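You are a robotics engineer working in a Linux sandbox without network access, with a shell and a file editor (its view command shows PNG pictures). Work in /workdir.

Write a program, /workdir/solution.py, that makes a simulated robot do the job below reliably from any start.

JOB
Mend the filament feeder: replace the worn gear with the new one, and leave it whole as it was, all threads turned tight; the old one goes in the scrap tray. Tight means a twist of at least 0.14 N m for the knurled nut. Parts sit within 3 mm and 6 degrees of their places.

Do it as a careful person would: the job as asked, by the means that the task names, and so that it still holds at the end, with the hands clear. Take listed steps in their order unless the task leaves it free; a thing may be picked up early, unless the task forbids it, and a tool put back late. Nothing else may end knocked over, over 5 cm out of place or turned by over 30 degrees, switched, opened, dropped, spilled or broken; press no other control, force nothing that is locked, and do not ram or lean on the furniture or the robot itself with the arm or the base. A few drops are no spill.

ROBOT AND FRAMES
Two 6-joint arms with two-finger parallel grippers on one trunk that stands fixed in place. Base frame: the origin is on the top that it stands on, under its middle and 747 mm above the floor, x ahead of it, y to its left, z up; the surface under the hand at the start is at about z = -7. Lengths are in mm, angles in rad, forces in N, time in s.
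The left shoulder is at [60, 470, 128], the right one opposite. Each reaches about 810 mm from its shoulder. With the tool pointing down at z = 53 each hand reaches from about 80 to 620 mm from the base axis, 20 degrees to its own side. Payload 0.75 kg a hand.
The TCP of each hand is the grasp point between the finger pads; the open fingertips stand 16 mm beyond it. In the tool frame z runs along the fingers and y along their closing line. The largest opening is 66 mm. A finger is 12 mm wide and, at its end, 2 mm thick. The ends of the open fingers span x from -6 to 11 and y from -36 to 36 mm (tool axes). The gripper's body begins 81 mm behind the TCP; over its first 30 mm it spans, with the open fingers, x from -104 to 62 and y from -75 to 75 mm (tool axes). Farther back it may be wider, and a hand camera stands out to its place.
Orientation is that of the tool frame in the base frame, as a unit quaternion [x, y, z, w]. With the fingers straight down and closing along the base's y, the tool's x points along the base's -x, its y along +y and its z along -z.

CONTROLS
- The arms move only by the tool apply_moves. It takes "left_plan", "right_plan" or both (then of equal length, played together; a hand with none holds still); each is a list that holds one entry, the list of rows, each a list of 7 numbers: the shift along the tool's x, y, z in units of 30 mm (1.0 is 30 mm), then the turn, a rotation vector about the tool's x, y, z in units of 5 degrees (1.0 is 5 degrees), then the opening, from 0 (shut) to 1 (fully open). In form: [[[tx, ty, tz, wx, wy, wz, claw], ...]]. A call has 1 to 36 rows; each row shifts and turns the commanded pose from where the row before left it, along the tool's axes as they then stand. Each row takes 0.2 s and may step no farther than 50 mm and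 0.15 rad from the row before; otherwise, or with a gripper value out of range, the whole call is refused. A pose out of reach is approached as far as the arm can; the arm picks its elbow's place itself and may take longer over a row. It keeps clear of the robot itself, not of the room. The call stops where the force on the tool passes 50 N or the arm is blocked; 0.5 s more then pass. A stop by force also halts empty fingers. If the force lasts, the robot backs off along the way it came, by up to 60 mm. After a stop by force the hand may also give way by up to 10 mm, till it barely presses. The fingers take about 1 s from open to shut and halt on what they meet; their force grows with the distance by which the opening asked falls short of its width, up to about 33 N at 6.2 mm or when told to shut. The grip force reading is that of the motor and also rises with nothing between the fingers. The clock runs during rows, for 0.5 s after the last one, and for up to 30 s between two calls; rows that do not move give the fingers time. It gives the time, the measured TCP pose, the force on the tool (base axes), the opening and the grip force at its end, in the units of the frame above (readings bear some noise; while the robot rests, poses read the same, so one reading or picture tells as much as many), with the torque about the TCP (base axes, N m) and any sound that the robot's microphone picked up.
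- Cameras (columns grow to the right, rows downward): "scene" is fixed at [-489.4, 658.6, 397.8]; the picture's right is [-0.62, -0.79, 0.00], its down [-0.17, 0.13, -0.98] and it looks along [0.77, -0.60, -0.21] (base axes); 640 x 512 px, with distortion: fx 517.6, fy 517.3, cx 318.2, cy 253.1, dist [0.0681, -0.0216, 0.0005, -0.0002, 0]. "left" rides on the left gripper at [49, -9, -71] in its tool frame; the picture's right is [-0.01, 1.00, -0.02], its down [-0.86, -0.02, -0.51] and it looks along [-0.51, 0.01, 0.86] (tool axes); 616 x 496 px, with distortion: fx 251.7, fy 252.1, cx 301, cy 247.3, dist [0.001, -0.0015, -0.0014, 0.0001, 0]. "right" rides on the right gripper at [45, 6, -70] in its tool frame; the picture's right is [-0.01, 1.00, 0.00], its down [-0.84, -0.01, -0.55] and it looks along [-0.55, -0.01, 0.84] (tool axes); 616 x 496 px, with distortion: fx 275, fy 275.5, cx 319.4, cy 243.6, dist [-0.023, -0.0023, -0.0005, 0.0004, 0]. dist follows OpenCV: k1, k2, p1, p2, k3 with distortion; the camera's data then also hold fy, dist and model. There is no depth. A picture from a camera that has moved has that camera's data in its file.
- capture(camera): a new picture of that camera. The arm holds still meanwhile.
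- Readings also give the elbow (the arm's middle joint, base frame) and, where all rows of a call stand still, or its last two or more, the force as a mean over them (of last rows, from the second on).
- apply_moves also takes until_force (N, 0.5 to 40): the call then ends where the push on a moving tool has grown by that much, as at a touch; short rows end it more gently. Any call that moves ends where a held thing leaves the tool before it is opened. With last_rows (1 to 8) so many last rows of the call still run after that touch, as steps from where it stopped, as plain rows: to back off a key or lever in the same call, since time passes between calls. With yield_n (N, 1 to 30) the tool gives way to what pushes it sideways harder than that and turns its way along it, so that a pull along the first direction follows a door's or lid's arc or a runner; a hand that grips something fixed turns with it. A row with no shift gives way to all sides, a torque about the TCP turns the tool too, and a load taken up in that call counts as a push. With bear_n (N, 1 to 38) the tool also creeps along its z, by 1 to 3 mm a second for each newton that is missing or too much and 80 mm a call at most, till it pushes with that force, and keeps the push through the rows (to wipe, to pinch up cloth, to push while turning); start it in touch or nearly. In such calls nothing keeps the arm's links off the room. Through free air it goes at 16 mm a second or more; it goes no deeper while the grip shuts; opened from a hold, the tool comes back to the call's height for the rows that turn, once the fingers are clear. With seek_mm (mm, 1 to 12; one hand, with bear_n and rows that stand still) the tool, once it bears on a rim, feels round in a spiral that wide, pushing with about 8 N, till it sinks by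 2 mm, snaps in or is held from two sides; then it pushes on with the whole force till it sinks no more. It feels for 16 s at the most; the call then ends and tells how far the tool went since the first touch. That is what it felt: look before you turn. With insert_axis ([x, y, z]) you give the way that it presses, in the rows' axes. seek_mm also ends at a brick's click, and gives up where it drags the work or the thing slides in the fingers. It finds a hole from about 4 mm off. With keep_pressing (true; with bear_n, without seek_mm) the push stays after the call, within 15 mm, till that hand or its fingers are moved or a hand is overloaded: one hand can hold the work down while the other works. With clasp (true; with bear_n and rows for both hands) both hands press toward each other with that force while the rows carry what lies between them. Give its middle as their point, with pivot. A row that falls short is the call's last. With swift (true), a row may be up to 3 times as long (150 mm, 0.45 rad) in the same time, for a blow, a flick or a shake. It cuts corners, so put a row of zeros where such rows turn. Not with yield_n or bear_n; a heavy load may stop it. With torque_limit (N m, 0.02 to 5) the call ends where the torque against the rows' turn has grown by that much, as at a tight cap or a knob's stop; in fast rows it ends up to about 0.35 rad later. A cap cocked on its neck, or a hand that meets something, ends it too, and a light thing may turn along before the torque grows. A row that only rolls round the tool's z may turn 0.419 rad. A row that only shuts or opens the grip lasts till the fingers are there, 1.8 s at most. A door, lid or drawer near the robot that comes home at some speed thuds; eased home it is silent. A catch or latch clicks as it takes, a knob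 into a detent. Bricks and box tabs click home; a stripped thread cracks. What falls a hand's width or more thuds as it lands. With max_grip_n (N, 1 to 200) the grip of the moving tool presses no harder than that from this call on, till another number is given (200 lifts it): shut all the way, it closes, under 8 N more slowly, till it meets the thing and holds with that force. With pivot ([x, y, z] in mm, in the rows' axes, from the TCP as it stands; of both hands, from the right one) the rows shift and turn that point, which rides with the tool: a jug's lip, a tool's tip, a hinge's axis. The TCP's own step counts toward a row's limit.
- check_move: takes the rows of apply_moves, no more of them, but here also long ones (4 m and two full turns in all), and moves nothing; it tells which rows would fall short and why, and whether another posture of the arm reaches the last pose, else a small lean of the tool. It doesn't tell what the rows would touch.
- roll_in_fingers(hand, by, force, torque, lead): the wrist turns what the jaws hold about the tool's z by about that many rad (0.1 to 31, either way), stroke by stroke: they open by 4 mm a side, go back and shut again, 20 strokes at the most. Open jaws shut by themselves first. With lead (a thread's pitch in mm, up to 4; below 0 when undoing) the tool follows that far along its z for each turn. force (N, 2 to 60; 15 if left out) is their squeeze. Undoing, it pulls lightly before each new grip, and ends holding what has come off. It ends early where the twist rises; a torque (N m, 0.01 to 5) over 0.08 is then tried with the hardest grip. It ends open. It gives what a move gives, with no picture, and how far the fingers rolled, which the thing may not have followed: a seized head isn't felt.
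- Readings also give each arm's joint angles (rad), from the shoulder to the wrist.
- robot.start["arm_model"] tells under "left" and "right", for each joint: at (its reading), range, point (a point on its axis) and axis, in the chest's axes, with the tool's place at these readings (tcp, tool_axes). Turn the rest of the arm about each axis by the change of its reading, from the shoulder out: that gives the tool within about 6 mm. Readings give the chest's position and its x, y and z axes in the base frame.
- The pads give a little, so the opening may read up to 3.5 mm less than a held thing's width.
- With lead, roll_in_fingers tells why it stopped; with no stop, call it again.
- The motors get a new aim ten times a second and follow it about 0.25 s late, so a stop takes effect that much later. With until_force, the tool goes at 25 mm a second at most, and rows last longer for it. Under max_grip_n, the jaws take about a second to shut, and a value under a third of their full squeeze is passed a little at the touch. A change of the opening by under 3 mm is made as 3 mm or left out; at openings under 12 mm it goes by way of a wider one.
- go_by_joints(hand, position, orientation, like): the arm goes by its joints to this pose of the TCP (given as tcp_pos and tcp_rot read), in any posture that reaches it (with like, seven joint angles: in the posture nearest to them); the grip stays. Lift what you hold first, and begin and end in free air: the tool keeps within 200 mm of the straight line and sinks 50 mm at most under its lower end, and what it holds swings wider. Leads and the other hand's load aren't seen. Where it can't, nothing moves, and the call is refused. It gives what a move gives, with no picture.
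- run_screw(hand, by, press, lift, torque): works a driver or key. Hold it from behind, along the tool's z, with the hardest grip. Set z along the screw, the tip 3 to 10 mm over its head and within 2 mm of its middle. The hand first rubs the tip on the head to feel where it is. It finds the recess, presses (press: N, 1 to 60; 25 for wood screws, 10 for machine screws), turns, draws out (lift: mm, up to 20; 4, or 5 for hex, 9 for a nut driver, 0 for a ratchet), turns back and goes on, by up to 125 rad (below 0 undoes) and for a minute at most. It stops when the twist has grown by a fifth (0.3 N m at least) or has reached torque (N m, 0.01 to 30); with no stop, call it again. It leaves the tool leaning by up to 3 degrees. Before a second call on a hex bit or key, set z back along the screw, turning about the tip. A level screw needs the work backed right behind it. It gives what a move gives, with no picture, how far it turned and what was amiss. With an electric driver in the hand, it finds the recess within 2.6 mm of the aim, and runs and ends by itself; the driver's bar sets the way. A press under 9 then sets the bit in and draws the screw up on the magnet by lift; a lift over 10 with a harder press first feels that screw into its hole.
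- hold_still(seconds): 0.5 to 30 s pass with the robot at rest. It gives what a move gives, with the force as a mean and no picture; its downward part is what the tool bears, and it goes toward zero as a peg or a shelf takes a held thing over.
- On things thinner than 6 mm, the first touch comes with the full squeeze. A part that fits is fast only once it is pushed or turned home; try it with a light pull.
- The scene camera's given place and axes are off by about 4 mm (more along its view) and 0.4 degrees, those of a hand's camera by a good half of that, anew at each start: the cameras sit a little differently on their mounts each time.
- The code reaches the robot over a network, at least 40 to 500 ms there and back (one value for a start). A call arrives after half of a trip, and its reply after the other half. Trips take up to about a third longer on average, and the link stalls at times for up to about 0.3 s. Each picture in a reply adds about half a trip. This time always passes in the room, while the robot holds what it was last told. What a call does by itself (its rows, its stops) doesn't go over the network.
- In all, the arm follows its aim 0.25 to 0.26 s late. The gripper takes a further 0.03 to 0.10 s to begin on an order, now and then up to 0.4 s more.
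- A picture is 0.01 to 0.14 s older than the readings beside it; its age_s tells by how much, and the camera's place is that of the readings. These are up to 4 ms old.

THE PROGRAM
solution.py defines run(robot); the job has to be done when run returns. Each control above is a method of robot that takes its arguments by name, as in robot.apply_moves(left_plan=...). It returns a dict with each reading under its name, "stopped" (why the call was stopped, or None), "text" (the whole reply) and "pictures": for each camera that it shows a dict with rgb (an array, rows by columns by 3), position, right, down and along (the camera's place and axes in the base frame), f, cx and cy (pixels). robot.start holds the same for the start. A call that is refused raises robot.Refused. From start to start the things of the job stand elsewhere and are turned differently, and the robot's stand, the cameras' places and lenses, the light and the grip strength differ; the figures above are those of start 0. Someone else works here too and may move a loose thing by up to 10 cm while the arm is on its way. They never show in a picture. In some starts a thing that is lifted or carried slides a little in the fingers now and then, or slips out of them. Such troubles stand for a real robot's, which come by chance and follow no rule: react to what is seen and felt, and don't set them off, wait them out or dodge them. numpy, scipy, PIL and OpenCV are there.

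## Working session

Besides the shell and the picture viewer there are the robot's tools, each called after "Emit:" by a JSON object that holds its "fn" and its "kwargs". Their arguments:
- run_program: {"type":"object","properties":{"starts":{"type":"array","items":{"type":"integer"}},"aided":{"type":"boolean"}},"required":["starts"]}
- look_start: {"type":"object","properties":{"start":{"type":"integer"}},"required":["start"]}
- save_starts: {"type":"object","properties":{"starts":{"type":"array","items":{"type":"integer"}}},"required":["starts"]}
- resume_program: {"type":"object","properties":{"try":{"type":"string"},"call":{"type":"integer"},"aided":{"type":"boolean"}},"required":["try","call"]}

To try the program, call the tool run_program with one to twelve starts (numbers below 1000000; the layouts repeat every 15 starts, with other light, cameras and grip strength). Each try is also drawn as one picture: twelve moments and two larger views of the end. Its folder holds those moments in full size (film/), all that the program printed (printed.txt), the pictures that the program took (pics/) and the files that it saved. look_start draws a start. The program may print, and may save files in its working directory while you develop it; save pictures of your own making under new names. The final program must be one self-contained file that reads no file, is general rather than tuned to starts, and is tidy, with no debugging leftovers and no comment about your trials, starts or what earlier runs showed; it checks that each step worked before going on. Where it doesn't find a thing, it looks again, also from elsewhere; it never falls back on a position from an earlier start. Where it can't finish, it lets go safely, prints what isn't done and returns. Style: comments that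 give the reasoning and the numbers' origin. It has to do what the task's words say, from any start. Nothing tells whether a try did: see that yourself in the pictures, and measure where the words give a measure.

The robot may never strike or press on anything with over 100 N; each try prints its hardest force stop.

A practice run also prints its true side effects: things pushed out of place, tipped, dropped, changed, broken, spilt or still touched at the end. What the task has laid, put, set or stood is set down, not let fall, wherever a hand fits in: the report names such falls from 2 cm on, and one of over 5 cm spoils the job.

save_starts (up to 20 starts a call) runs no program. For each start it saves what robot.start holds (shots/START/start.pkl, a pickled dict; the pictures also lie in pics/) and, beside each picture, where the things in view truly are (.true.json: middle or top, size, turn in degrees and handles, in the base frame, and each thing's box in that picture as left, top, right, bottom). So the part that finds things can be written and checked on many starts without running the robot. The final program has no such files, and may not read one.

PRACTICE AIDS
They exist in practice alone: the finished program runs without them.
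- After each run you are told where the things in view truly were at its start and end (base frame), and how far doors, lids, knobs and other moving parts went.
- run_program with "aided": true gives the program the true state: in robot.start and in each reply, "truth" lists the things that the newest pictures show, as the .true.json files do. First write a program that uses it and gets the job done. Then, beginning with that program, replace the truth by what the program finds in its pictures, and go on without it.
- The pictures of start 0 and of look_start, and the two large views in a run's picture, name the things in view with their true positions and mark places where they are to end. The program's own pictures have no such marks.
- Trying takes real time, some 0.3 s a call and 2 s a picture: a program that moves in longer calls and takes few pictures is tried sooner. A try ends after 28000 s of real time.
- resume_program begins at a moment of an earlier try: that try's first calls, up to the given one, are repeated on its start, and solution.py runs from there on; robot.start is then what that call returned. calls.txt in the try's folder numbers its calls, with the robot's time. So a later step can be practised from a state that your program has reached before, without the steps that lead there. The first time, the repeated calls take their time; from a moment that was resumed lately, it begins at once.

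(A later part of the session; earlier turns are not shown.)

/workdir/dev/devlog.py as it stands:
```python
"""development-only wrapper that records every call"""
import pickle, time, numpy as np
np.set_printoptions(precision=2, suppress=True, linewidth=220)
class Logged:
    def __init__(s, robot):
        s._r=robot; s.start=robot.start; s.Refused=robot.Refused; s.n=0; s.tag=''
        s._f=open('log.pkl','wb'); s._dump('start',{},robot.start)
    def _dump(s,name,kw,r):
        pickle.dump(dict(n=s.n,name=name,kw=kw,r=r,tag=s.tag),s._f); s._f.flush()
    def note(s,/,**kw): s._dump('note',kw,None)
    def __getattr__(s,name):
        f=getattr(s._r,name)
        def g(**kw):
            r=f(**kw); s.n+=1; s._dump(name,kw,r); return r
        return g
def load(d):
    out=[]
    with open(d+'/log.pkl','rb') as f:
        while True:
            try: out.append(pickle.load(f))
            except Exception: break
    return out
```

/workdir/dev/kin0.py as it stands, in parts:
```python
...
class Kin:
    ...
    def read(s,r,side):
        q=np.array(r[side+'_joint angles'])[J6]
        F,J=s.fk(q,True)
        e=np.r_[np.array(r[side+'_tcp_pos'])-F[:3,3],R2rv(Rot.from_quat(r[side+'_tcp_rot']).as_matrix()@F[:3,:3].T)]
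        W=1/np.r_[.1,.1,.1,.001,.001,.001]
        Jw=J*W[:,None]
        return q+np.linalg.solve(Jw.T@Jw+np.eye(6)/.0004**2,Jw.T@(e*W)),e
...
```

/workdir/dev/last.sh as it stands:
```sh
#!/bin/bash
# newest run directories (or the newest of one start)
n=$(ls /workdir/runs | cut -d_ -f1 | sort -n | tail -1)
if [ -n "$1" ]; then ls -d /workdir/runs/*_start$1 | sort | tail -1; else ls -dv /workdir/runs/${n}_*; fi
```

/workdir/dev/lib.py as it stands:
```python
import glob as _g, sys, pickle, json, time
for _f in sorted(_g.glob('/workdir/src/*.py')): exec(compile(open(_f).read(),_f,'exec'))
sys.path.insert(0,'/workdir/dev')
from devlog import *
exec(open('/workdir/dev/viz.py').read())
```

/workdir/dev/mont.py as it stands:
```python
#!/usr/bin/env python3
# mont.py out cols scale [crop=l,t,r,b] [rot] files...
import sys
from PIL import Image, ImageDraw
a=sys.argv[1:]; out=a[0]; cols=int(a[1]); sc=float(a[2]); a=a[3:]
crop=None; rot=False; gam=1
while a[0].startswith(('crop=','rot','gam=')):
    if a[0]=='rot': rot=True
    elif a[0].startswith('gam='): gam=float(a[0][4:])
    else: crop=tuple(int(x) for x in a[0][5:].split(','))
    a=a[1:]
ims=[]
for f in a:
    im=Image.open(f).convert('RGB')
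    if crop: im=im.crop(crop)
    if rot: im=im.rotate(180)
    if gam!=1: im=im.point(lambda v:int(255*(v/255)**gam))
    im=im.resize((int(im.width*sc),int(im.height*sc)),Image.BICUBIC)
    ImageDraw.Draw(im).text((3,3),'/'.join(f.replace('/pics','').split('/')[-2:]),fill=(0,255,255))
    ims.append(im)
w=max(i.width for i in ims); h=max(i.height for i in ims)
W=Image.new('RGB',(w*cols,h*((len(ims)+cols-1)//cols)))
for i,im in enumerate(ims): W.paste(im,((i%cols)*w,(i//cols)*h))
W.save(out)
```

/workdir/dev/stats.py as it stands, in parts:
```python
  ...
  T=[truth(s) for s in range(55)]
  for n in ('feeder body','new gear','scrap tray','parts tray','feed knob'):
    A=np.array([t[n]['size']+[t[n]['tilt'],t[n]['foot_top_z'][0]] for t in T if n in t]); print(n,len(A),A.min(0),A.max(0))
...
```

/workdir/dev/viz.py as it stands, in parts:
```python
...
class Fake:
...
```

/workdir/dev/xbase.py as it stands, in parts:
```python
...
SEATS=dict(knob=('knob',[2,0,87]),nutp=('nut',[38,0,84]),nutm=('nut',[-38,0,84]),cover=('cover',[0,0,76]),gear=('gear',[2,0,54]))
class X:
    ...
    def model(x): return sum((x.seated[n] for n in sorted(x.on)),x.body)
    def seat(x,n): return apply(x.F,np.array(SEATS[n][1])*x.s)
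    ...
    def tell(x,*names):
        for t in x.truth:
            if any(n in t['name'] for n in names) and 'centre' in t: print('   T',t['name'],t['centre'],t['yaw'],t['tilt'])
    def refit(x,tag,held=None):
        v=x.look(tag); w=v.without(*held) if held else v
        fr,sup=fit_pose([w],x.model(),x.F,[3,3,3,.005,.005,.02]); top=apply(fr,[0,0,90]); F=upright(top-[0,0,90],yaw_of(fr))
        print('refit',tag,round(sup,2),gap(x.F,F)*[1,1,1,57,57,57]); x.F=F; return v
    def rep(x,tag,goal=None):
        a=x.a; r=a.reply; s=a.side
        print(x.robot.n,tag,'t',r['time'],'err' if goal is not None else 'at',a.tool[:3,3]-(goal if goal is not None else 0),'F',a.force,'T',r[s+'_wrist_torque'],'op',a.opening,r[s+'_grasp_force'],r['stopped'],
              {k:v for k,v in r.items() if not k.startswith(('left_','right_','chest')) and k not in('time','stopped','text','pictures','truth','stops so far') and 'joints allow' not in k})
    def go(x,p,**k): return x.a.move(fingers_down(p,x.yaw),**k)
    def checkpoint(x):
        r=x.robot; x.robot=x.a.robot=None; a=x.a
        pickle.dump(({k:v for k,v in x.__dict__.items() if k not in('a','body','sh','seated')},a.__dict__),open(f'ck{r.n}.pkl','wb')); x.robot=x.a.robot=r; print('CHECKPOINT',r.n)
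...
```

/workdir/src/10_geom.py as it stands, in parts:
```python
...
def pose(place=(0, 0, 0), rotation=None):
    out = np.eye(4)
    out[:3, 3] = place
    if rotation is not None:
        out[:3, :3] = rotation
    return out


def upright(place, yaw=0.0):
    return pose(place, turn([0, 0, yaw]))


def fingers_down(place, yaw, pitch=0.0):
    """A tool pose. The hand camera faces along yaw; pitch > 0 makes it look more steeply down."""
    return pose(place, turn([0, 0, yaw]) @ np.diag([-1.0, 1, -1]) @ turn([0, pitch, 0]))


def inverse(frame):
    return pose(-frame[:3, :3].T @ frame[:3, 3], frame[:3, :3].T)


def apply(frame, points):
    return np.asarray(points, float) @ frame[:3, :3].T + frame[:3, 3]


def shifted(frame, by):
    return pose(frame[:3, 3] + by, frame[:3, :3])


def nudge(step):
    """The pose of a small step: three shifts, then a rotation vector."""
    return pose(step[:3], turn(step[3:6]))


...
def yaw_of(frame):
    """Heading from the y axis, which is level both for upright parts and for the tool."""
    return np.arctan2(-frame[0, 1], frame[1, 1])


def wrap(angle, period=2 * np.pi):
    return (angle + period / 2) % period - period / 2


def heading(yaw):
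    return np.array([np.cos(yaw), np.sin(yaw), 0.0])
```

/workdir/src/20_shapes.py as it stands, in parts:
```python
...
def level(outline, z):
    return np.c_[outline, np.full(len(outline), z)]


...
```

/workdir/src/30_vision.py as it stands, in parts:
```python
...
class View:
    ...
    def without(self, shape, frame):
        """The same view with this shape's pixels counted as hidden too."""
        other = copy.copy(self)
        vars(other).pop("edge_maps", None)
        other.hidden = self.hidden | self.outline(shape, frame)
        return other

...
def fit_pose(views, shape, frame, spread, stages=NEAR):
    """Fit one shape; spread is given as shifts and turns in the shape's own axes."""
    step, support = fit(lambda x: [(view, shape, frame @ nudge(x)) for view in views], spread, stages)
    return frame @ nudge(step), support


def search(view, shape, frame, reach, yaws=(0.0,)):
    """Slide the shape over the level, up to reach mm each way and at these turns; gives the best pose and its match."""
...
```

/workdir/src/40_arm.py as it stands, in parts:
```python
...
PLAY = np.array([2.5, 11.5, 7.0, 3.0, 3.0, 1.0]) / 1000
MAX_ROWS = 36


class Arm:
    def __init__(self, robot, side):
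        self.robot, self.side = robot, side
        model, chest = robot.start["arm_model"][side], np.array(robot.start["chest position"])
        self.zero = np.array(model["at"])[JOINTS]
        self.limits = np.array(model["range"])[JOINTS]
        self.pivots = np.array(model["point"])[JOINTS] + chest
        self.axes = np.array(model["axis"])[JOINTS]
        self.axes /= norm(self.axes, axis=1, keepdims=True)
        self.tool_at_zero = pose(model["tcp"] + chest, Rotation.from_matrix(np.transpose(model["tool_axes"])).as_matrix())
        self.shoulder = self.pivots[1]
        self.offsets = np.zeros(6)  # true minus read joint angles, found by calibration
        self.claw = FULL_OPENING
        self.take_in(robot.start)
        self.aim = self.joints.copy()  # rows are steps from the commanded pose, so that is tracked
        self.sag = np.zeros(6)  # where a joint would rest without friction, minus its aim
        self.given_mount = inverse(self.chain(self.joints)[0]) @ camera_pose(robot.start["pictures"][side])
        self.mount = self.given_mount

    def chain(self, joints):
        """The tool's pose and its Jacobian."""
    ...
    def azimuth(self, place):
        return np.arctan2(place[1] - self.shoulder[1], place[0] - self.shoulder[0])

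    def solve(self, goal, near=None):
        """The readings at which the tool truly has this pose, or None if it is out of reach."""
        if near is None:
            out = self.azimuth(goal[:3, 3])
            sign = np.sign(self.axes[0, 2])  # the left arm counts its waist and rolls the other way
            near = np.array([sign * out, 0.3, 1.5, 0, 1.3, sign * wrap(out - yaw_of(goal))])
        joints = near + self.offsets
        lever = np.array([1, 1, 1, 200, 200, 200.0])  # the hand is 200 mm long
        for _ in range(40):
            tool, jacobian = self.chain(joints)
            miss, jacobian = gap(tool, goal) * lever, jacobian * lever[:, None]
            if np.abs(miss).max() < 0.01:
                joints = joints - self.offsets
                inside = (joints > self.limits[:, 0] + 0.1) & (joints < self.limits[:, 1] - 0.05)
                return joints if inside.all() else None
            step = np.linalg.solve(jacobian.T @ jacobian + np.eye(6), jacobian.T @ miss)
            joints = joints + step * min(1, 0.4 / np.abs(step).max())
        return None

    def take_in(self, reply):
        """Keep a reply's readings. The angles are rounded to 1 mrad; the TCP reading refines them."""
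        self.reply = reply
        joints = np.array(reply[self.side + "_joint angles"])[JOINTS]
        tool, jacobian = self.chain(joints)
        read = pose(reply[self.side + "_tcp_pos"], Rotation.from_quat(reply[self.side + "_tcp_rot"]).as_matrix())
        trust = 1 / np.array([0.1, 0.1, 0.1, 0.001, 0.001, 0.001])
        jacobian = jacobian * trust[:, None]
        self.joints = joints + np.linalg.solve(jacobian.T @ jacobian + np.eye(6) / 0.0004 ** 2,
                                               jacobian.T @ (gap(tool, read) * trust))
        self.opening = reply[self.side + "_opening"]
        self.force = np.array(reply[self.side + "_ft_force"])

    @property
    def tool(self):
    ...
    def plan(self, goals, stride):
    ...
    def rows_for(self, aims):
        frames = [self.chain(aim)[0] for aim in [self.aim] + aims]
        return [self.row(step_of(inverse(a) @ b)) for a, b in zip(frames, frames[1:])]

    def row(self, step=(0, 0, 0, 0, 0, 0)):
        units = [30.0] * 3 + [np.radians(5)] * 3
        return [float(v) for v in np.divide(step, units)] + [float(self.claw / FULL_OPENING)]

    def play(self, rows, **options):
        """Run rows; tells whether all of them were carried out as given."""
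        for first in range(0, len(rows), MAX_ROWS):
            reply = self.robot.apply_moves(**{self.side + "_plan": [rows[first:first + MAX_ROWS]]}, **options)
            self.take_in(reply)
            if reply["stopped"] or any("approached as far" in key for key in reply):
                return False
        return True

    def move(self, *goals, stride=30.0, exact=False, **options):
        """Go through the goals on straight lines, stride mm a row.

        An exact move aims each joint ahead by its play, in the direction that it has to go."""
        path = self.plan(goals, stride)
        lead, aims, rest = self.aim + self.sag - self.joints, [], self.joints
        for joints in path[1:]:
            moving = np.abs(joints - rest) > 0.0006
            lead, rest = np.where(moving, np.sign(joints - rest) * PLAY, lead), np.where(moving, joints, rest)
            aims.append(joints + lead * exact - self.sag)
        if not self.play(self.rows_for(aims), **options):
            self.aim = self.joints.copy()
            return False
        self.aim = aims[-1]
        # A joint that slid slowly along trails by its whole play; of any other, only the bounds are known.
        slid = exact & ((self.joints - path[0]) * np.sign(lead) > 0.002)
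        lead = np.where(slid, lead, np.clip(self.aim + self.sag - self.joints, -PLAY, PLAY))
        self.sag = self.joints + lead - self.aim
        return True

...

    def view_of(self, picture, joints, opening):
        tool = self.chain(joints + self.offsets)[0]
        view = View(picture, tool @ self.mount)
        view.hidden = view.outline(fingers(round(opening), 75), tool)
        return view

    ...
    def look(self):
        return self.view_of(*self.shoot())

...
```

```bash
cd /workdir && python - <<'EOF'
p='src/40_arm.py'; s=open(p).read()
a=s.index('    def move(self'); b=s.index('    def view_of')
s=s[:a]+'''    def follow(self, path, exact, **options):
        """Run along joint positions. An exact run aims each joint ahead by its play, the way that it has to go."""
        lead, aims, rest = self.aim + self.sag - self.joints, [], self.joints
        for joints in path[1:]:
            moving = np.abs(joints - rest) > 0.0006
            lead, rest = np.where(moving, np.sign(joints - rest) * PLAY, lead), np.where(moving, joints, rest)
            aims.append(joints + lead * exact - self.sag)
        if not self.play(self.rows_for(aims), **options):
            return False
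        self.aim = aims[-1]
        # A joint that slid slowly along trails by its whole play; of any other, only the bounds are known.
        slid = exact & ((self.joints - path[0]) * np.sign(lead) > 0.002)
        lead = np.where(slid, lead, np.clip(self.aim + self.sag - self.joints, -PLAY, PLAY))
        self.sag = self.joints + lead - self.aim
        return True

    def move(self, *goals, stride=30.0, exact=False, **options):
        """Go through the goals on straight lines, stride mm a row."""
        return self.follow(self.plan(goals, stride), exact, **options)

    def relax(self):
        """Aim each joint at the middle of its play: the arm then neither presses nor creeps when it is shaken."""
        aim = self.joints - self.sag
        if self.play(self.rows_for([aim])):
            self.aim = aim

    def miss(self, goal):
        return gap(self.tool @ TIPS, goal @ TIPS)

    def settle(self, goal, within=0.4, height=1.0):
        """Correct until the fingertips are at the goal, sideways and in height.

        The big joints move in jerks of about a millimetre, so the last 3 mm are left to the wrist."""
        for _ in range(8):
            miss = self.miss(goal)
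            if norm(miss[:2]) > 3 or abs(miss[2]) > height or norm(miss[3:]) > 0.03:
                self.move(goal, stride=4.0, exact=True)
            elif norm(miss[:2]) > within:
                tool, jacobian = self.chain(self.joints + self.offsets)
                sideways = jacobian[:2, 3:] + np.cross(jacobian[3:, 3:].T, tool[:3, :3] @ TIPS[:3, 3]).T[:2]
                step = np.linalg.solve(np.vstack([sideways, jacobian[5, 3:]]), 0.85 * miss[[0, 1, 5]])
                self.follow([self.joints + np.r_[0, 0, 0, share * step] for share in (0, 0.5, 1)], exact=True)
            else:
                return

    @property
    def wrist(self):
        return self.sense * self.joints[5]

    def roll_to(self, wrist, stride=0.41, **options):
        """Turn the last joint alone; a positive turn tightens."""
        by = wrist - self.wrist
        count = int(abs(by) / stride) + 1
        if not self.play([self.row([0, 0, 0, 0, 0, by / count])] * count, **options):
            return False
        self.aim = self.aim + np.r_[0, 0, 0, 0, 0, self.sense * by]
        return True

    def set_claw(self, opening):
        self.claw = min(opening, FULL_OPENING)
        self.play([self.row()] * 2)

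'''+s[b:]
s=s.replace('''for key in reply):
                return False''','''for key in reply):
                self.aim = self.joints.copy()  # a stop takes the command back to where the tool is
                return False''')
s=s.replace('''            sign = np.sign(self.axes[0, 2])  # the left arm counts its waist and rolls the other way
            near = np.array([sign * out, 0.3, 1.5, 0, 1.3, sign * wrap(out - yaw_of(goal))])''','''            near = np.array([self.sense * out, 0.3, 1.5, 0, 1.3, self.sense * wrap(out - yaw_of(goal))])''')
s=s.replace('''        self.shoulder = self''','''        self.sense = np.sign(self.axes[0, 2])  # the left arm counts its waist and rolls the other way
        self.shoulder = self''')
s=s.replace("MAX_ROWS = 36\n","MAX_ROWS = 36\nTIPS = pose([0, 0, TIP])\n")
s=s.replace('''        self.force = np.array(reply[self.side + "_ft_force"])
''','''        self.force = np.array(reply[self.side + "_ft_force"])
        self.twist = reply[self.side + "_wrist_torque"][2]
''')
open(p,'w').write(s)
p='dev/xbase.py'; s=open(p).read()
s=s.replace("r['stopped'],\n","(r['stopped'] or '')[:70],\n").replace("('left_','right_','chest')","('left_','right_','chest','stopped')")
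s+='''    def st(x,p,**k):
        n=x.robot.n; g=fingers_down(p,x.yaw); x.a.settle(g,**k); print('  settle',x.robot.n-n,x.a.miss(g)*[1,1,1,57,57,57])
    def spots(x):
        a=x.a; G=np.reshape(np.meshgrid(np.arange(40,380,10.),np.arange(-300,300,10.)),(2,-1)).T; c=np.minimum(norm(G,axis=1)-90,norm(G-x.F[:2,3],axis=1)-110)
        for n,t in x.tr.items():
            if 'centre' in t: q=apply(inverse(upright(t['centre'],np.radians(t['yaw']))),level(G,0))[:,:2]; c=np.minimum(c,norm(np.maximum(np.abs(q)-np.array(t['size'][:2])/2,0),axis=1))
        r=norm(G-a.shoulder[:2],axis=1); out={}
        for n,rad in (('cover',50),('nutp',12),('nutm',12),('knob',14)):
            i=np.argmin(np.where((c>rad+30)&(r>230)&(r<540),norm(G-x.F[:2,3],axis=1)+.3*r,1e9)); out[n]=np.r_[G[i],x.F[2,3]]; c=np.minimum(c,norm(G-G[i],axis=1)-rad)
        print(out); return out
'''
open(p,'w').write(s)
EOF
cat > solution.py <<'EOF'
exec(open('/workdir/dev/xbase.py').read())
def run(robot):
    x=X(robot); a=x.a; robot=x.robot; s=x.s; x.spot=spots=x.spots(); wy=x.wy=x.yaw
    HOLD=dict(knob=2,nutp=4,nutm=4,cover=1,gear=10.5); W=dict(knob=27.5,nutp=22,nutm=22,cover=36,gear=21.5); high=x.F[2,3]+135
    t=[t for t in robot.start['truth'] if t['name']=='scrap tray' and 'top' in t][0]; spots['gear']=np.array(t['top'])+gap(x.F0,x.F)[:3]
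    for n in ('knob','nutp','nutm','cover','gear'):
        print('=====',n); x.yaw=wy; sh=x.sh[SEATS[n][0]]; up=np.array([0,0,16+HOLD[n]]); p=x.seat(n)+up
        a.claw=W[n]+16; x.go([*p[:2],high],exact=True); x.refit(n+' hover'); p=x.seat(n)+up
        x.go(p,stride=4,exact=True); x.st(p)
        if 'nut' in n:
            x.on.remove(n); f=upright(x.seat(n)); a.claw=33
            for i in range(12):
                a.relax(); t0=a.tool; a.roll_to(2.7); x.yaw=yaw_of(a.tool); print('  drift',a.miss(t0)[:3])
                v=x.look('nut'); x.F,m=search(v.without(sh,f),x.model(),x.F,6); x.F,sup=fit_pose([v.without(sh,f)],x.model(),x.F,[2,2,2,1e-6,1e-6,.02])
                f=upright([*x.seat(n)[:2],f[2,3]]); f,s2=fit_pose([v],sh,f,[.5,.5,2,1e-6,1e-6,1e-6]); print('  nut',round(sup,2),round(s2,2),f[:3,3]-x.seat(n),[(t['centre'],t['yaw'],t['tilt']) for t in x.truth if 'nut' in t['name'] and norm(t['centre'][:2]-p[:2])<25 or 'body' in t['name']])
                p=f[:3,3]+up; x.st(p); a.relax(); a.set_claw(0); a.roll_to(-2.7); x.rep('stroke',p); x.yaw=yaw_of(a.tool)
                if f[2,3]-x.seat(n)[2]>2.5:
                    z=a.tool[2,3]; sag=a.sag.copy(); a.move(shifted(a.tool,[0,0,4]),exact=True,stride=2); print('  pull',a.tool[2,3]-z,a.force)
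                    if a.tool[2,3]-z>2.5: break
                    a.sag=sag; a.relax()
                a.set_claw(33)
        else: a.set_claw(0); x.rep('shut',p); x.look(n+' shut'); x.on.remove(n)
        x.go([*a.tool[:2,3],high+5],stride=4,exact=True); x.rep('up',p); v=x.look(n+' up')
        f,m=search(v,sh,upright(a.tool[:3,3]-up,yaw_of(x.F)),5); f,sup=fit_pose([v],sh,f,[3,3,3,.05,.05,.05]); print('  held',round(sup,2),apply(inverse(a.tool),f[:3,3]),f[:2,2]*57)
        q=spots[n]+up; x.yaw=a.azimuth(q)+x.g*.5; x.go([*q[:2],high+5]); x.go(q+[0,0,12],exact=True); x.go(q+[0,0,-8],stride=1.5,exact=True,until_force=4); x.rep('touch',q); spots[n]=a.tool
        a.set_claw(W[n]+14); a.move(shifted(a.tool,[0,0,30]),exact=True,stride=5); x.look(n+' left'); x.tell(n[:3],'body'); x.go([*q[:2],high])
        if n=='cover':
            x.yaw=wy; x.go([*x.F[:2,3],high]); x.checkpoint()
            for d in (1.2,-1.2): a.move(fingers_down([*x.F[:2,3],high]-15*heading(wy+d),wy+d)); x.look('open')
    x.yaw=wy; a.claw=66; x.go([*x.F[:2,3],high])
    for d in (1.2,-1.2,0): a.move(fingers_down([*x.F[:2,3],high]-15*heading(wy+d),wy+d)); x.look('bare')
    x.checkpoint()
EOF
```

```text
(no output)
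```

Emit:
{"fn": "run_program", "kwargs": {"starts": [0,14], "aided": true}}

```text
start 0: the program crashed; ended at 343 s after 244 calls; force stops 0; side effects: none; picture: runs/013_start0/film.png
truly, at the start (base frame, mm): feeder body middle [145.0, -92.0, 40.0], turned -42.0 degrees; new gear middle [249.0, 65.0, 6.0], turned 90.0 degrees; feeder cover middle [145.0, -92.0, 71.0], turned -42.0 degrees; knurled nut middle [117.0, -66.0, 82.0], turned 49.0 degrees; knurled nut middle [173.0, -117.0, 83.0], turned 80.0 degrees; feed knob middle [146.0, -93.0, 85.0], turned -42.0 degrees; scrap tray top [232.0, -268.0, -3.0], turned -109.0 degrees; scrap tray middle [232.0, -268.0, 3.0], turned -109.0 degrees; leaflet middle [517.0, -178.0, 125.0], turned -84.0 degrees; toy crab middle [264.0, -610.0, 4.0], turned -18.0 degrees; clicker case middle [155.0, -606.0, 3.0], turned 39.0 degrees; parts tray middle [286.0, 99.0, -2.0], turned -87.0 degrees
truly, at the end (base frame, mm): feeder body middle [141.0, -94.0, 40.0], turned -40.0 degrees; idler bearing middle [127.0, -82.0, 52.0], turned -40.0 degrees; new gear middle [249.0, 65.0, 6.0], turned 90.0 degrees; feeder cover middle [328.0, -150.0, -4.0], turned 23.0 degrees; knurled nut middle [47.0, -209.0, -1.0], turned -112.0 degrees; knurled nut middle [106.0, -240.0, -1.0], turned 12.0 degrees; feed knob middle [297.0, -59.0, -1.0], turned 31.0 degrees; worn gear middle [143.0, -95.0, 56.0], turned -40.0 degrees; scrap tray top [232.0, -268.0, -3.0], turned -109.0 degrees; scrap tray middle [232.0, -268.0, 3.0], turned -109.0 degrees; parts tray middle [286.0, 99.0, -2.0], turned -87.0 degrees; leaflet middle [517.0, -178.0, 125.0], turned -84.0 degrees
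Traceback (most recent call last):
  File "solution.py", line 29, in run
    for d in (1.2,-1.2): a.move(fingers_down([*x.F[:2,3],high]-15*heading(wy+d),wy+d)); x.look('open')
                         ~~~~~~^^^^^^^^^^^^^^^^^^^^^^^^^^^^^^^^^^^^^^^^^^^^^^^^^^^^^^^
  File "/workdir/src/40_arm.py", line 143, in move
    return self.follow(self.plan(goals, stride), exact, **options)
                       ~~~~~~~~~^^^^^^^^^^^^^^^
  File "/workdir/src/40_arm.py", line 103, in plan
    raise Trouble(f"the {self.side} arm can't reach {np.round(frame[:3, 3])}")
<run_path>.Trouble: the right arm can't reach [150. -79. 125.]

start 14: the program ran to its end; ended at 544 s after 400 calls; force stops 2, the hardest at 71 N; side effects: none; picture: runs/013_start14/film.png
truly, at the start (base frame, mm): feeder body middle [130.0, 58.0, 44.0], turned 78.0 degrees; new gear middle [157.0, -90.0, 13.0], turned -98.0 degrees; feeder cover middle [130.0, 58.0, 74.0], turned 78.0 degrees; knurled nut middle [122.0, 23.0, 84.0], turned -127.0 degrees; knurled nut middle [137.0, 92.0, 84.0], turned -19.0 degrees; feed knob middle [130.0, 60.0, 87.0], turned 78.0 degrees; worn gear middle [130.0, 60.0, 59.0], turned 78.0 degrees; scrap tray top [197.0, 280.0, 3.0], turned 94.0 degrees; clicker case middle [325.0, 522.0, 10.0], turned -172.0 degrees; scrap tray middle [197.0, 280.0, 9.0], turned 94.0 degrees
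truly, at the end (base frame, mm): feeder body middle [286.0, 66.0, 44.0], turned 148.0 degrees; idler bearing middle [301.0, 56.0, 55.0], turned 148.0 degrees; new gear middle [157.0, -90.0, 13.0], turned -98.0 degrees; feeder cover middle [287.0, 65.0, 74.0], turned 148.0 degrees; knurled nut middle [317.0, 47.0, 84.0], turned -57.0 degrees; knurled nut middle [256.0, 84.0, 84.0], turned 54.0 degrees; feed knob middle [285.0, 67.0, 88.0], turned 148.0 degrees; worn gear middle [285.0, 66.0, 59.0], turned 148.0 degrees; scrap tray top [197.0, 280.0, 3.0], turned 94.0 degrees; parts tray middle [105.0, -137.0, 4.0], turned 81.0 degrees; leaflet middle [-165.0, 107.0, 132.0], turned 88.0 degrees; scrap tray middle [197.0, 280.0, 9.0], turned 94.0 degrees
```

```bash
cd /workdir; cut -c1-200 $(bash dev/last.sh 14)/out.txt
```

```text
cal 0.57 0.65 cal 0.72 0.68 cal 0.57 0.61 cal 0.62 0.67 cal 0.51 0.63 offsets [ 0.06  0.39 -0.57 -0.32 -1.24 -1.45] dF [ 4.57 -0.53 -0.17] s 0.9325705188989432 0.9304347826086956 [0.38 1.58 0.64 0.26 
{'cover': array([ 50.  , 230.  ,  -1.17]), 'nutp': array([230.  , 180.  ,  -1.17]), 'nutm': array([270.  , 130.  ,  -1.17]), 'knob': array([290.  ,  70.  ,  -1.17])}
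===== knob
refit knob hover 0.67 [ 0.74 -0.14  0.25  0.    0.   -0.34]
  settle 8 [-0.25  0.35 -1.04  0.39  0.1   0.04]
22 shut t 29.9 err [-0.44 -0.06  0.27] F [ 0.7 -8.9 -0.1] T [0.17, 0.1, -0.01] op 25.1 32.8  {}
24 up t 32.9 err [-0.21  3.11 27.49] F [  0.5  -1.8 -16.2] T [-0.15, -0.04, 0.0] op 25.1 33.3  {}
  held 0.72 [-0.29  0.01 18.48] [ 0.52 -3.05]
28 touch t 38.4 err [ 2.92 -4.79 78.01] F [0.2 0.  0.6] T [0.01, 0.03, 0.02] op 25.0 33.4 stopped in row 1 (left hand): the force on the tool changed by as much {}
   T feeder body [286.0, 66.0, 44.0] 148.0 0
   T feed knob [285.0, 67.0, 88.0] 148.0 0
===== nutp
refit nutp hover 0.06 [-1.52  0.19 -0.02  0.    0.    0.04]
  settle 8 [-1.47  2.1  -1.53  0.21  0.08 -0.13]
  drift [0.32 0.29 0.06]
  nut 0.04 0.04 [0.03 0.05 0.01] [([286.0, 66.0, 44.0], 148.0, 0)]
  settle 4 [-0.38 -0.01 -0.1  -0.2   0.08 -0.15]
53 stroke t 67.6 err [-0.05 -0.11 -0.08] F [ 0.4 -2.4 -0.2] T [0.19, 0.02, 0.01] op 0.0 26.6  {}
  drift [0.28 0.35 0.1 ]
  nut 0.03 0.05 [ 0.07 -0.07 -2.08] [([286.0, 66.0, 44.0], 148.0, 0)]
  settle 2 [ 0.3  -0.07  0.33 -0.12  0.19  0.08]
62 stroke t 80.5 err [-0.96 -0.06 -0.4 ] F [-0.8  2.5 -1.9] T [0.0, 0.04, 0.01] op 0.0 26.2  {}
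  drift [ 0.35  1.22 -0.02]
  nut 0.04 0.05 [ 0.01 -0.05 -2.87] [([286.0, 66.0, 44.0], 148.0, 0)]
  settle 8 [ 0.37  2.13 -1.36  0.56  0.26  0.03]
77 stroke t 98.8 err [-0.31 -0.8   1.21] F [ 1.3 -2.5  0.4] T [0.09, 0.03, 0.03] op 0.0 26.1  {}
  drift [-0.79 -1.79 -0.09]
  nut 0.04 0.06 [-0.1  -0.07 -3.47] [([286.0, 66.0, 44.0], 148.0, 0)]
  settle 8 [ 0.33  0.3   0.44  0.28 -0.12 -0.25]
92 stroke t 117.6 err [-0.63 -0.3  -0.04] F [-0.6  1.8 -0.2] T [0.18, 0.04, 0.02] op 0.0 26.1  {}
  drift [-0.49  0.98 -0.85]
  nut 0.03 0.05 [-0.18 -0.02 -2.92] [([286.0, 66.0, 44.0], 148.0, 0)]
  settle 2 [-0.34  0.07 -0.12 -0.16 -0.13 -0.08]
101 stroke t 130.7 err [0.39 0.11 0.09] F [ 0.3  1.3 -1.1] T [-0.05, 0.06, 0.02] op 0.0 25.9  {}
  drift [-0.48  0.85  0.06]
  nut 0.03 0.03 [ 0.04 -0.02 -2.55] [([286.0, 66.0, 44.0], 148.0, 0)]
  settle 5 [ 0.33 -0.05 -0.5  -0.    0.67 -0.1 ]
113 stroke t 146.6 err [-0.51  0.49  0.43] F [-0.6  0.6 -0.3] T [0.02, -0.04, -0.04] op 0.0 25.9  {}
  drift [ 0.26 -1.48 -0.01]
  nut 0.04 0.04 [ 0.07 -0.03 -3.65] [([286.0, 66.0, 44.0], 148.0, 0)]
  settle 7 [ 0.19  0.26  0.11 -0.08 -0.1  -0.13]
127 stroke t 163.8 err [-0.21 -0.74 -0.67] F [ 0.3 -1.5  0. ] T [-0.11, 0.04, 0.05] op 0.0 25.9  {}
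  drift [ 0.32 -0.19 -0.01]
  nut 0.04 0.06 [-0.06  0.06 -3.13] [([286.0, 66.0, 44.0], 148.0, 0)]
  settle 8 [ 1.29 -0.08  0.03  0.24  0.16  0.22]
142 stroke t 181.6 err [-1.28  1.44 -0.17] F [ 0.4  0.2 -0.5] T [0.11, 0.05, 0.02] op 0.0 25.9  {}
  drift [ 0.56 -1.45  0.21]
  nut 0.05 0.05 [-0.17 -0.11 -3.25] [([286.0, 66.0, 44.0], 148.0, 0)]
  settle 4 [-0.29 -0.23 -0.23 -0.52 -0.11 -0.01]
153 stroke t 196.6 err [ 0.47 -0.01 -0.16] F [ 1.1 -5.1  1.4] T [0.13, 0.1, 0.04] op 0.0 26.4  {}
  drift [-0.87  1.    0.27]
  nut 0.05 0.07 [-0.14  0.02 -0.56] [([286.0, 66.0, 44.0], 148.0, 0)]
  settle 4 [-0.01 -0.11  0.61 -0.2  -0.04  0.19]
164 stroke t 212.4 err [-0.14  2.53 -2.45] F [ 0.3  0.4 -1.9] T [-0.12, -0.06, 0.0] op 0.0 26.1  {}
  drift [-0.33 -1.14  1.42]
  nut 0.05 0.05 [ 0.02  0.09 -0.86] [([286.0, 66.0, 44.0], 148.0, 0)]
  settle 8 [ 0.31 -0.61  0.6  -0.17 -0.14 -0.23]
179 stroke t 230.9 err [ 0.21 -0.1  -1.3 ] F [ 0.9 -1.6  0.1] T [0.13, 0.01, 0.01] op 0.0 25.4  {}
  drift [-0.03 -3.14  2.74]
  nut 0.05 0.05 [ 0.05  0.09 -1.37] [([286.0, 66.0, 44.0], 148.0, 0)]
  settle 5 [ 0.15  0.29  0.81 -0.25 -0.62 -0.34]
191 stroke t 246.9 err [ 0.15  0.24 -0.97] F [ 0.9 -2.6 -0.8] T [-0.12, 0.03, 0.02] op 0.0 25.6  {}
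193 up t 251.1 err [-0.58  2.36 40.01] F [ 0.6 -0.1 -4.1] T [-0.17, 0.05, 0.03] op 33.0 0.1  {}
  held 0.11 [ 6.44 -3.85 20.21] [0.13 0.38]
197 touch t 259.6 err [ 0.27  0.75 -3.9 ] F [ 0.1  0.3 -0.5] T [-0.13, -0.05, 0.07] op 33.0 0.1 stopped in row 13 (left hand): the force on the tool changed by as muc {}
   T feeder body [286.0, 66.0, 44.0] 148.0 0
   T knurled nut [316.0, 47.0, 84.0] -57.0 0
   T knurled nut [256.0, 84.0, 84.0] 51.0 0
===== nutm
refit nutm hover 0.06 [ 0.2  -1.12  1.2   0.    0.   -0.21]
  settle 2 [ 0.23  0.1   0.7  -0.02 -0.12 -0.03]
  drift [-0.04 -0.5  -0.12]
  nut 0.05 0.04 [-0.14 -0.04 -0.28] [([286.0, 66.0, 44.0], 148.0, 0)]
  settle 3 [-0.08 -0.2  -0.33 -0.29 -0.03 -0.12]
215 stroke t 281.8 err [ 0.2  -0.09  0.06] F [ 0.1 -6.3 -0.3] T [-0.03, -0.03, 0.01] op 0.0 26.2  {}
  drift [-0.04  0.15  0.82]
  nut 0.03 0.11 [ 0.14  0.14 -0.85] [([286.0, 66.0, 44.0], 148.0, 0)]
  settle 8 [ 0.41  0.75 -0.11 -0.29  0.44  0.12]
230 stroke t 301.3 err [-0.01  0.45 -0.25] F [ 0.  -4.8  0.5] T [0.07, -0.04, 0.0] op 0.0 25.7  {}
  drift [-0.16 -2.52  1.65]
  nut 0.05 0.11 [ 0.15  0.07 -0.97] [([286.0, 66.0, 44.0], 148.0, 0)]
  settle 8 [ 0.07 -0.77  0.95 -0.32  0.17  0.23]
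245 stroke t 319.7 err [ 0.5  -0.8  -0.47] F [-0.9  5.5 -1.8] T [-0.14, 0.01, 0.03] op 0.0 25.2  {}
  drift [-0.54  1.29 -1.75]
  nut 0.16 0.11 [ 0.2   0.02 -2.69] [([286.0, 66.0, 44.0], 148.0, 0)]
  settle 4 [-0.29  0.2  -0.53 -0.2  -0.27 -0.01]
256 stroke t 335.4 err [ 0.67 -0.27  0.29] F [-0.3  2.9 -0.6] T [0.02, 0.04, 0.02] op 0.0 25.8  {}
  drift [-0.78 -0.01  0.02]
  nut 0.16 0.1 [-0.17 -0.05 -1.24] [([286.0, 66.0, 44.0], 148.0, 0)]
  settle 1 [ 0.28 -0.14  0.55 -0.11 -0.22 -0.28]
264 stroke t 347.5 err [ 0.02 -0.27 -0.69] F [ 0.5 -3.1  0.1] T [0.02, 0.04, 0.02] op 0.0 25.7  {}
  drift [-0.9   0.62 -0.4 ]
  nut 0.17 0.08 [-0.29 -0.15 -0.79] [([286.0, 66.0, 44.0], 148.0, 0)]
  settle 0 [0.18 0.26 0.62 0.15 0.32 0.  ]
271 stroke t 358.8 err [ 0.55 -0.75 -0.51] F [ 0.  -7.4  1.4] T [0.17, -0.03, 0.02] op 0.0 25.7  {}
  drift [-0.38  0.51 -1.4 ]
  nut 0.18 0.09 [ 0.22  0.01 -1.25] [([286.0, 66.0, 44.0], 148.0, 0)]
  settle 2 [-0.21 -0.26  0.66 -0.11  0.02  0.01]
280 stroke t 371.6 err [ 0.24 -0.57  0.02] F [ 0.3 -0.6 -0.9] T [0.16, -0.04, 0.0] op 0.0 25.4  {}
  drift [-0.06  1.32 -1.51]
  nut 0.17 0.1 [ 0.33  0.16 -1.52] [([286.0, 66.0, 44.0], 148.0, 0)]
  settle 7 [ 0.23  0.07 -0.35  0.04 -0.19 -0.13]
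294 stroke t 388.4 err [ 0.86 -1.41  2.28] F [-0.3 -1.8 -0.8] T [0.01, 0.02, 0.02] op 0.0 25.7  {}
  drift [-0.81  2.6  -2.8 ]
  nut 0.17 0.08 [ 0.1   0.16 -1.28] [([286.0, 66.0, 44.0], 148.0, 0)]
  settle 8 [-1.64  0.96 -0.47  0.28  0.33  0.03]
309 stroke t 406.8 err [ 0.9  -0.62  0.43] F [-0.2  3.4 -1.8] T [-0.17, 0.09, -0.01] op 0.0 25.6  {}
  drift [0.33 0.19 0.38]
  nut 0.17 0.08 [-0.14 -0.15 -1.61] [([286.0, 66.0, 44.0], 148.0, 0)]
  settle 2 [-0.04  0.32 -0.83  0.13 -0.09 -0.31]
318 stroke t 419.8 err [-0.42  0.74  0.68] F [-0.8  6.4 -3.2] T [-0.18, -0.03, 0.02] op 0.0 25.6  {}
  drift [-0.38 -0.23  0.9 ]
  nut 0.16 0.1 [-0.1  -0.04 -2.  ] [([286.0, 66.0, 44.0], 148.0, 0)]
  settle 3 [-0.04  0.36  0.15  0.21  0.24 -0.07]
328 stroke t 433.7 err [-0.58  0.42 -0.05] F [-0.7 -7.4  1.7] T [0.19, -0.05, -0.02] op 0.0 25.9  {}
  drift [ 0.43 -0.9   0.  ]
  nut 0.17 0.08 [ 0.19  0.01 -1.82] [([286.0, 66.0, 44.0], 148.0, 0)]
  settle 5 [-0.08 -0.15  0.55  0.04  0.13  0.12]
340 stroke t 450.4 err [-0.65  2.12 -2.13] F [ 0.2  1.6 -2.1] T [-0.1, -0.06, -0.02] op 0.0 25.6  {}
342 up t 454.5 err [-1.33  2.8  39.77] F [ 1.3 -1.2 -4.1] T [-0.15, -0.09, -0.01] op 33.0 0.1  {}
  held 0.09 [ 1.45 -4.88 19.92] [0.14 0.3 ]
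346 touch t 461.1 err [-0.55  1.99 43.01] F [-0.2  0.6  1.9] T [-0.26, -0.06, 0.0] op 33.0 0.0 stopped in row 3 (left hand): the force on the tool changed by as much {}
   T feeder body [286.0, 66.0, 44.0] 148.0 0
   T knurled nut [317.0, 47.0, 84.0] -57.0 0
   T knurled nut [256.0, 84.0, 84.0] 54.0 0
===== cover
refit cover hover 0.06 [ 0.13  0.07 -1.51 -0.    0.    0.25]
  settle 2 [ 0.25  0.31 -0.78  0.31 -0.14 -0.04]
356 shut t 473.8 err [-0.19 -0.61  1.31] F [ 0.8 -1.3 -3.8] T [-0.1, 0.01, 0.0] op 0.0 24.1  {}
358 up t 477.0 err [-0.35  0.04 50.03] F [-0.1 -1.6 -3.8] T [-0.2, 0.0, 0.01] op 0.0 24.5  {}
  held 0.2 [ 4.45  3.11 17.16] [0.53 2.55]
362 touch t 483.9 err [-0.5   0.76 -0.8 ] F [ 0.  -1.1  2. ] T [-0.12, 0.0, -0.01] op 0.0 24.4 stopped in row 12 (left hand): the force on the tool changed by as muc {}
   T feeder body [286.0, 66.0, 44.0] 148.0 0
   T feeder cover [287.0, 65.0, 74.0] 148.0 0
CHECKPOINT 367
===== gear
refit gear hover 0.05 [-0.73  1.16 -2.01  0.    0.    1.14]
  settle 8 [ 0.08  0.2  -1.09  0.08 -0.08  0.01]
383 shut t 513.3 err [-0.06 -0.11  0.56] F [ 0.4 -2.1  2.8] T [0.19, 0.12, 0.04] op 0.0 25.9  {}
385 up t 517.1 err [-0.11 -1.2  60.46] F [ 1.2 -0.3 -4. ] T [-0.15, 0.04, 0.03] op 0.0 25.5  {}
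  held 0.18 [ 4.84 -0.08 26.6 ] [0.03 0.01]
389 touch t 525.3 err [ 1.94  0.94 -8.55] F [0.8 0.  2.4] T [0.06, 0.16, 0.04] op 0.0 25.7  {}
   T feeder body [286.0, 66.0, 44.0] 148.0 0
   T new gear [157.0, -90.0, 13.0] -98.0 0
   T worn gear [285.0, 66.0, 59.0] 148.0 0
CHECKPOINT 400
```

```bash
cd /workdir && grep -v "^   T" runs/013_start0/out.txt | cut -c1-125 | grep -E "nut |pull|held|touch|up t|====" | cut -c1-118; grep settle runs/013_start0/out.txt | awk '{printf "%s ",$2}'; cat > dev/fr4.py <<'EOF'
exec(open('/workdir/dev/lib.py').read())
def aims(run,side):
    L=load(run); a=Arm(Fake(L[0]['r']),side); aim=a.joints.copy(); D=[]
    for e in L:
        if e['name']=='apply_moves' and side+'_plan' in e['kw']:
            for r in e['kw'][side+'_plan'][0]:
                T=a.chain(aim)[0]@nudge(np.array(r[:6])*([30]*3+[np.radians(5)]*3)); q=a.solve(T,aim); aim=aim if q is None else q
            a.take_in(e['r'])
            if e['r']['stopped']: aim=a.joints.copy()
            D.append((e['n'],aim.copy(),a.joints.copy(),bool(e['r']['stopped']),a.force,a.opening,np.array(e['r'][side+'_wrist_torque']),a.chain(a.joints)[1]))
    return D
if __name__=='__main__':
    D=aims(sys.argv[1],sys.argv[2]); np.set_printoptions(precision=1)
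    for p,d in zip(D,D[1:]):
        if int(sys.argv[3])<=d[0]<=int(sys.argv[4]): print(d[0],'da',(d[1]-p[1])[[1,2,4]]*1e3,'dq',(d[2]-p[2])[[1,2,4]]*1e3,'a-q',(d[1]-d[2])[[1,2,4]]*1e3,'tau',(d[7].T@np.r_[d[4]/1000,d[6]])[[1,2,4]].round(2)*10)
EOF
echo; python dev/fr4.py runs/013_start14 left 62 92; python dev/mont.py /tmp/a.png 3 0.75 $(ls runs/013_start0/film/*.png | sed -n '3p;5p;8p') $(ls runs/012_start3/film/*.png | sed -n '1p;3p;8p')
```

```text
===== knob
24 up t 36.0 err [-0.46  1.12 37.77] F [ 1.   1.2 -3.2] T [0.24, -0.07, -0.01] op 26.5 33.5  {'heard': 'pop'}
  held 0.6 [-0.7  -0.13 18.44] [1.17 0.27]
28 touch t 43.9 err [ 0.02  0.72 -0.14] F [-0.3  0.6  1.7] T [0.18, -0.05, 0.03] op 26.5 32.9 stopped in row 12 (right
===== nutp
  nut 0.53 0.64 [-0.04 -0.39  0.88] [([145.0, -92.0, 40.0], -42.0, 0), ([173.0, -117.0, 83.0], 80.0, 0)]
  nut 0.53 0.63 [-0.05 -0.26  1.87] [([145.0, -92.0, 40.0], -42.0, 0), ([173.0, -117.0, 83.0], 26.0, 0)]
  nut 0.56 0.63 [-0.04 -0.37  2.36] [([145.0, -92.0, 40.0], -42.0, 0), ([173.0, -117.0, 84.0], -22.0, 0)]
  nut 0.54 0.63 [-0.05 -0.38  2.96] [([145.0, -92.0, 40.0], -42.0, 0), ([173.0, -117.0, 85.0], -69.0, 0)]
  pull 0.04737063354940574 [ -0.3  -0.3 -12. ]
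  nut 0.56 0.61 [-0.05 -0.42  3.66] [([145.0, -93.0, 40.0], -43.0, 0), ([172.0, -118.0, 85.0], -118.0, 0)]
  pull 3.6469955726577155 [-0.1  1.1 -3.9]
96 up t 135.8 err [ 0.76  1.35 34.84] F [ 1.1  2.4 -4.2] T [0.05, -0.07, 0.07] op 20.2 32.8  {}
  held 0.6 [-0.44 -0.2  19.35] [-0.56 -0.44]
100 touch t 146.8 err [-0.59 -1.03 -0.19] F [0.3 0.6 3.6] T [0.24, 0.0, -0.05] op 20.2 33.1 stopped in row 11 (right h
===== nutm
  nut 0.59 0.58 [-0.4   0.39  1.1 ] [([145.0, -93.0, 40.0], -43.0, 0), ([117.0, -67.0, 82.0], 48.0, 0)]
  nut 0.59 0.58 [-0.44  0.34  1.9 ] [([145.0, -93.0, 40.0], -43.0, 0), ([117.0, -67.0, 83.0], -8.0, 0)]
  nut 0.59 0.58 [-0.42  0.3   2.31] [([142.0, -93.0, 40.0], -41.0, 0), ([114.0, -69.0, 83.0], -57.0, 0)]
  nut 0.6 0.62 [-0.33  0.39  3.16] [([142.0, -93.0, 40.0], -41.0, 0), ([114.0, -69.0, 84.0], -102.0, 0)]
  pull 0.7328611589109926 [-1.1 -1.6 -7.6]
  nut 0.58 0.65 [-0.44  0.26  3.55] [([142.0, -93.0, 40.0], -40.0, 0), ([113.0, -69.0, 85.0], -150.0, 0)]
  pull 0.2107400889642861 [ 0.5  1.2 -8.5]
  nut 0.59 0.63 [-0.36  0.39  4.47] [([141.0, -94.0, 40.0], -40.0, 0), ([113.0, -69.0, 85.0], 163.0, 0)]
  pull 2.364245049138873 [ 0.6  1.2 -4.3]
  nut 0.61 0.66 [-0.03  0.51  5.28] [([141.0, -94.0, 40.0], -40.0, 0), ([113.0, -69.0, 86.0], 114.0, 0)]
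  pull 4.211320271220927 [ 1.2  0.8 -4.1]
215 up t 294.7 err [-1.79 -0.26 33.  ] F [ 1.   1.  -4.5] T [0.18, -0.08, 0.03] op 20.5 33.5  {}
  held 0.51 [-0.35 -0.1  20.83] [-0.22 -0.3 ]
219 touch t 305.3 err [ 0.47 -0.66  1.13] F [-0.1  2.9  2.3] T [0.11, -0.02, 0.01] op 20.5 33.2 stopped in row 10 (rig
===== cover
233 up t 325.2 err [ 0.99 -0.69 46.77] F [ 0.4  0.2 -4.6] T [0.2, -0.03, 0.01] op 34.8 32.1  {}
  held 0.75 [-0.48  0.02 16.99] [-0.4   0.07]
237 touch t 332.4 err [0.97 0.14 0.13] F [1.3 1.4 4.1] T [0.03, -0.08, 0.0] op 34.8 32.8 stopped in row 9 (right hand)
8 4 1 1 7 2 8 1 8 8 8 6 8 5 8 4 
62 da [ 0.2 -0.3  0.1] dq [ 0.3 -0.4 -0.6] a-q [-3.5 -4.   0.6] tau [ 8.3 13.5  5.2]
63 da [0. 0. 0.] dq [-0. -0. -0.] a-q [-3.5 -4.   0.6] tau [3.7 8.  4. ]
64 da [ 0.3 -0.1 -0.1] dq [-0.  -1.2  3.1] a-q [-3.3 -2.9 -2.6] tau [ 9.7 22.1  8.9]
65 da [-0.2  0.3 -0.1] dq [-0.1  0.1 -5. ] a-q [-3.4 -2.7  2.2] tau [-0.1 -5.9 -2.5]
67 da [ 16.4 -14.5   4.2] dq [ 8.1 -6.3  3. ] a-q [  4.9 -10.9   3.4] tau [ 4.3 20.9 11.2]
68 da [-26.2   0.1  -0.1] dq [-4.1 -2.5  2.3] a-q [-17.1  -8.2   1. ] tau [12.2  4.5 -4.5]
69 da [24.  16.5 -8.3] dq [ 0.3  4.5 -7.4] a-q [6.6 3.8 0.1] tau [-12.  -13.3  -2. ]
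70 da [-0. -0.  8.] dq [1.9 2.1 0.1] a-q [4.6 1.7 8. ] tau [-4.6 -7.9 -4.3]
71 da [-22.4 -17.9   4.9] dq [ 0.1 -4.3  6.5] a-q [-17.8 -11.8   6.5] tau [16.3  8.5 -3.3]
72 da [-0.  -0.  -7.1] dq [-1.3 -0.7  0. ] a-q [-16.6 -11.2  -0.7] tau [15.2 10.8  0.9]
73 da [-0.  -0.  -0.1] dq [-0.   0.3  0. ] a-q [-16.5 -11.5  -0.8] tau [14.3  6.5 -1.1]
74 da [-0.  -0.  -0.4] dq [-2.5 -0.6 -8.4] a-q [-14.  -10.9   7.2] tau [ 7.9 -6.  -6.6]
75 da [10.2  6.   3. ] dq [ 0.1 -0.1  0. ] a-q [-3.9 -4.9 10.2] tau [ 1.5 -1.4 -2.2]
76 da [0. 0. 0.] dq [ 0.4 -0.1  5.7] a-q [-4.3 -4.8  4.5] tau [2.7 7.4 2.2]
77 da [ 0.2 -0.3  0.1] dq [ 0.1 -0.2 -0.1] a-q [-4.2 -4.9  4.7] tau [-1.5 -8.7 -4.5]
78 da [0. 0. 0.] dq [-0.  -0.   0.8] a-q [-4.1 -4.9  3.9] tau [ 4.9  4.3 -1. ]
79 da [ 0.5 -0.3  6.4] dq [ 0.2 -0.2  2. ] a-q [-3.8 -5.   8.3] tau [ 2.   2.3 -1.1]
80 da [-0.2  0.3 -0.1] dq [-0.4  0.3  7.4] a-q [-3.6 -5.   0.8] tau [4.3 3.2 0.4]
82 da [-13.6  14.   -4. ] dq [-3.8  7.5 -1.8] a-q [-13.4   1.5  -1.3] tau [ -3.4 -24.8 -14.2]
83 da [-0.  -0.  -7.6] dq [ 0.2  0.9 -8.1] a-q [-13.6   0.5  -0.8] tau [ -1.4 -21.9 -12.9]
84 da [-0. -0. -2.] dq [ 0.   0.5 -5.6] a-q [-13.7  -0.    2.7] tau [ -3.7 -19.8 -10.3]
85 da [-0.  0.  8.] dq [0.3 0.4 3.9] a-q [-14.   -0.5   6.8] tau [ -1.  -21.8 -15.9]
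86 da [-0.  -0.  -7.9] dq [-0.4  2.1 -3.5] a-q [-13.5  -2.6   2.3] tau [  1.7 -20.  -13.4]
87 da [-0.   0.  -1.7] dq [ 0.1 -0.2 -0.2] a-q [-13.6  -2.4   0.8] tau [ 4.9  0.8 -0.8]
88 da [-0.  -0.  -1.3] dq [ 0.  -0.3 -3.5] a-q [-13.6  -2.1   3. ] tau [  3.9 -11.7  -8.6]
89 da [-0. -0.  8.] dq [ 0.1 -0.3  1.7] a-q [-13.8  -1.8   9.3] tau [  3.3 -12.  -11.3]
90 da [11.3 -5.9 -3. ] dq [ 0.1 -0.1 -0.1] a-q [-2.5 -7.6  6.4] tau [3.8 3.3 1.9]
91 da [0. 0. 0.] dq [0. 0. 0.] a-q [-2.5 -7.6  6.4] tau [2.9 7.8 4.5]
92 da [ 0.2 -0.3  0.1] dq [-0.5 -0.7  1. ] a-q [-1.8 -7.2  5.5] tau [3.2 8.3 5.6]
```

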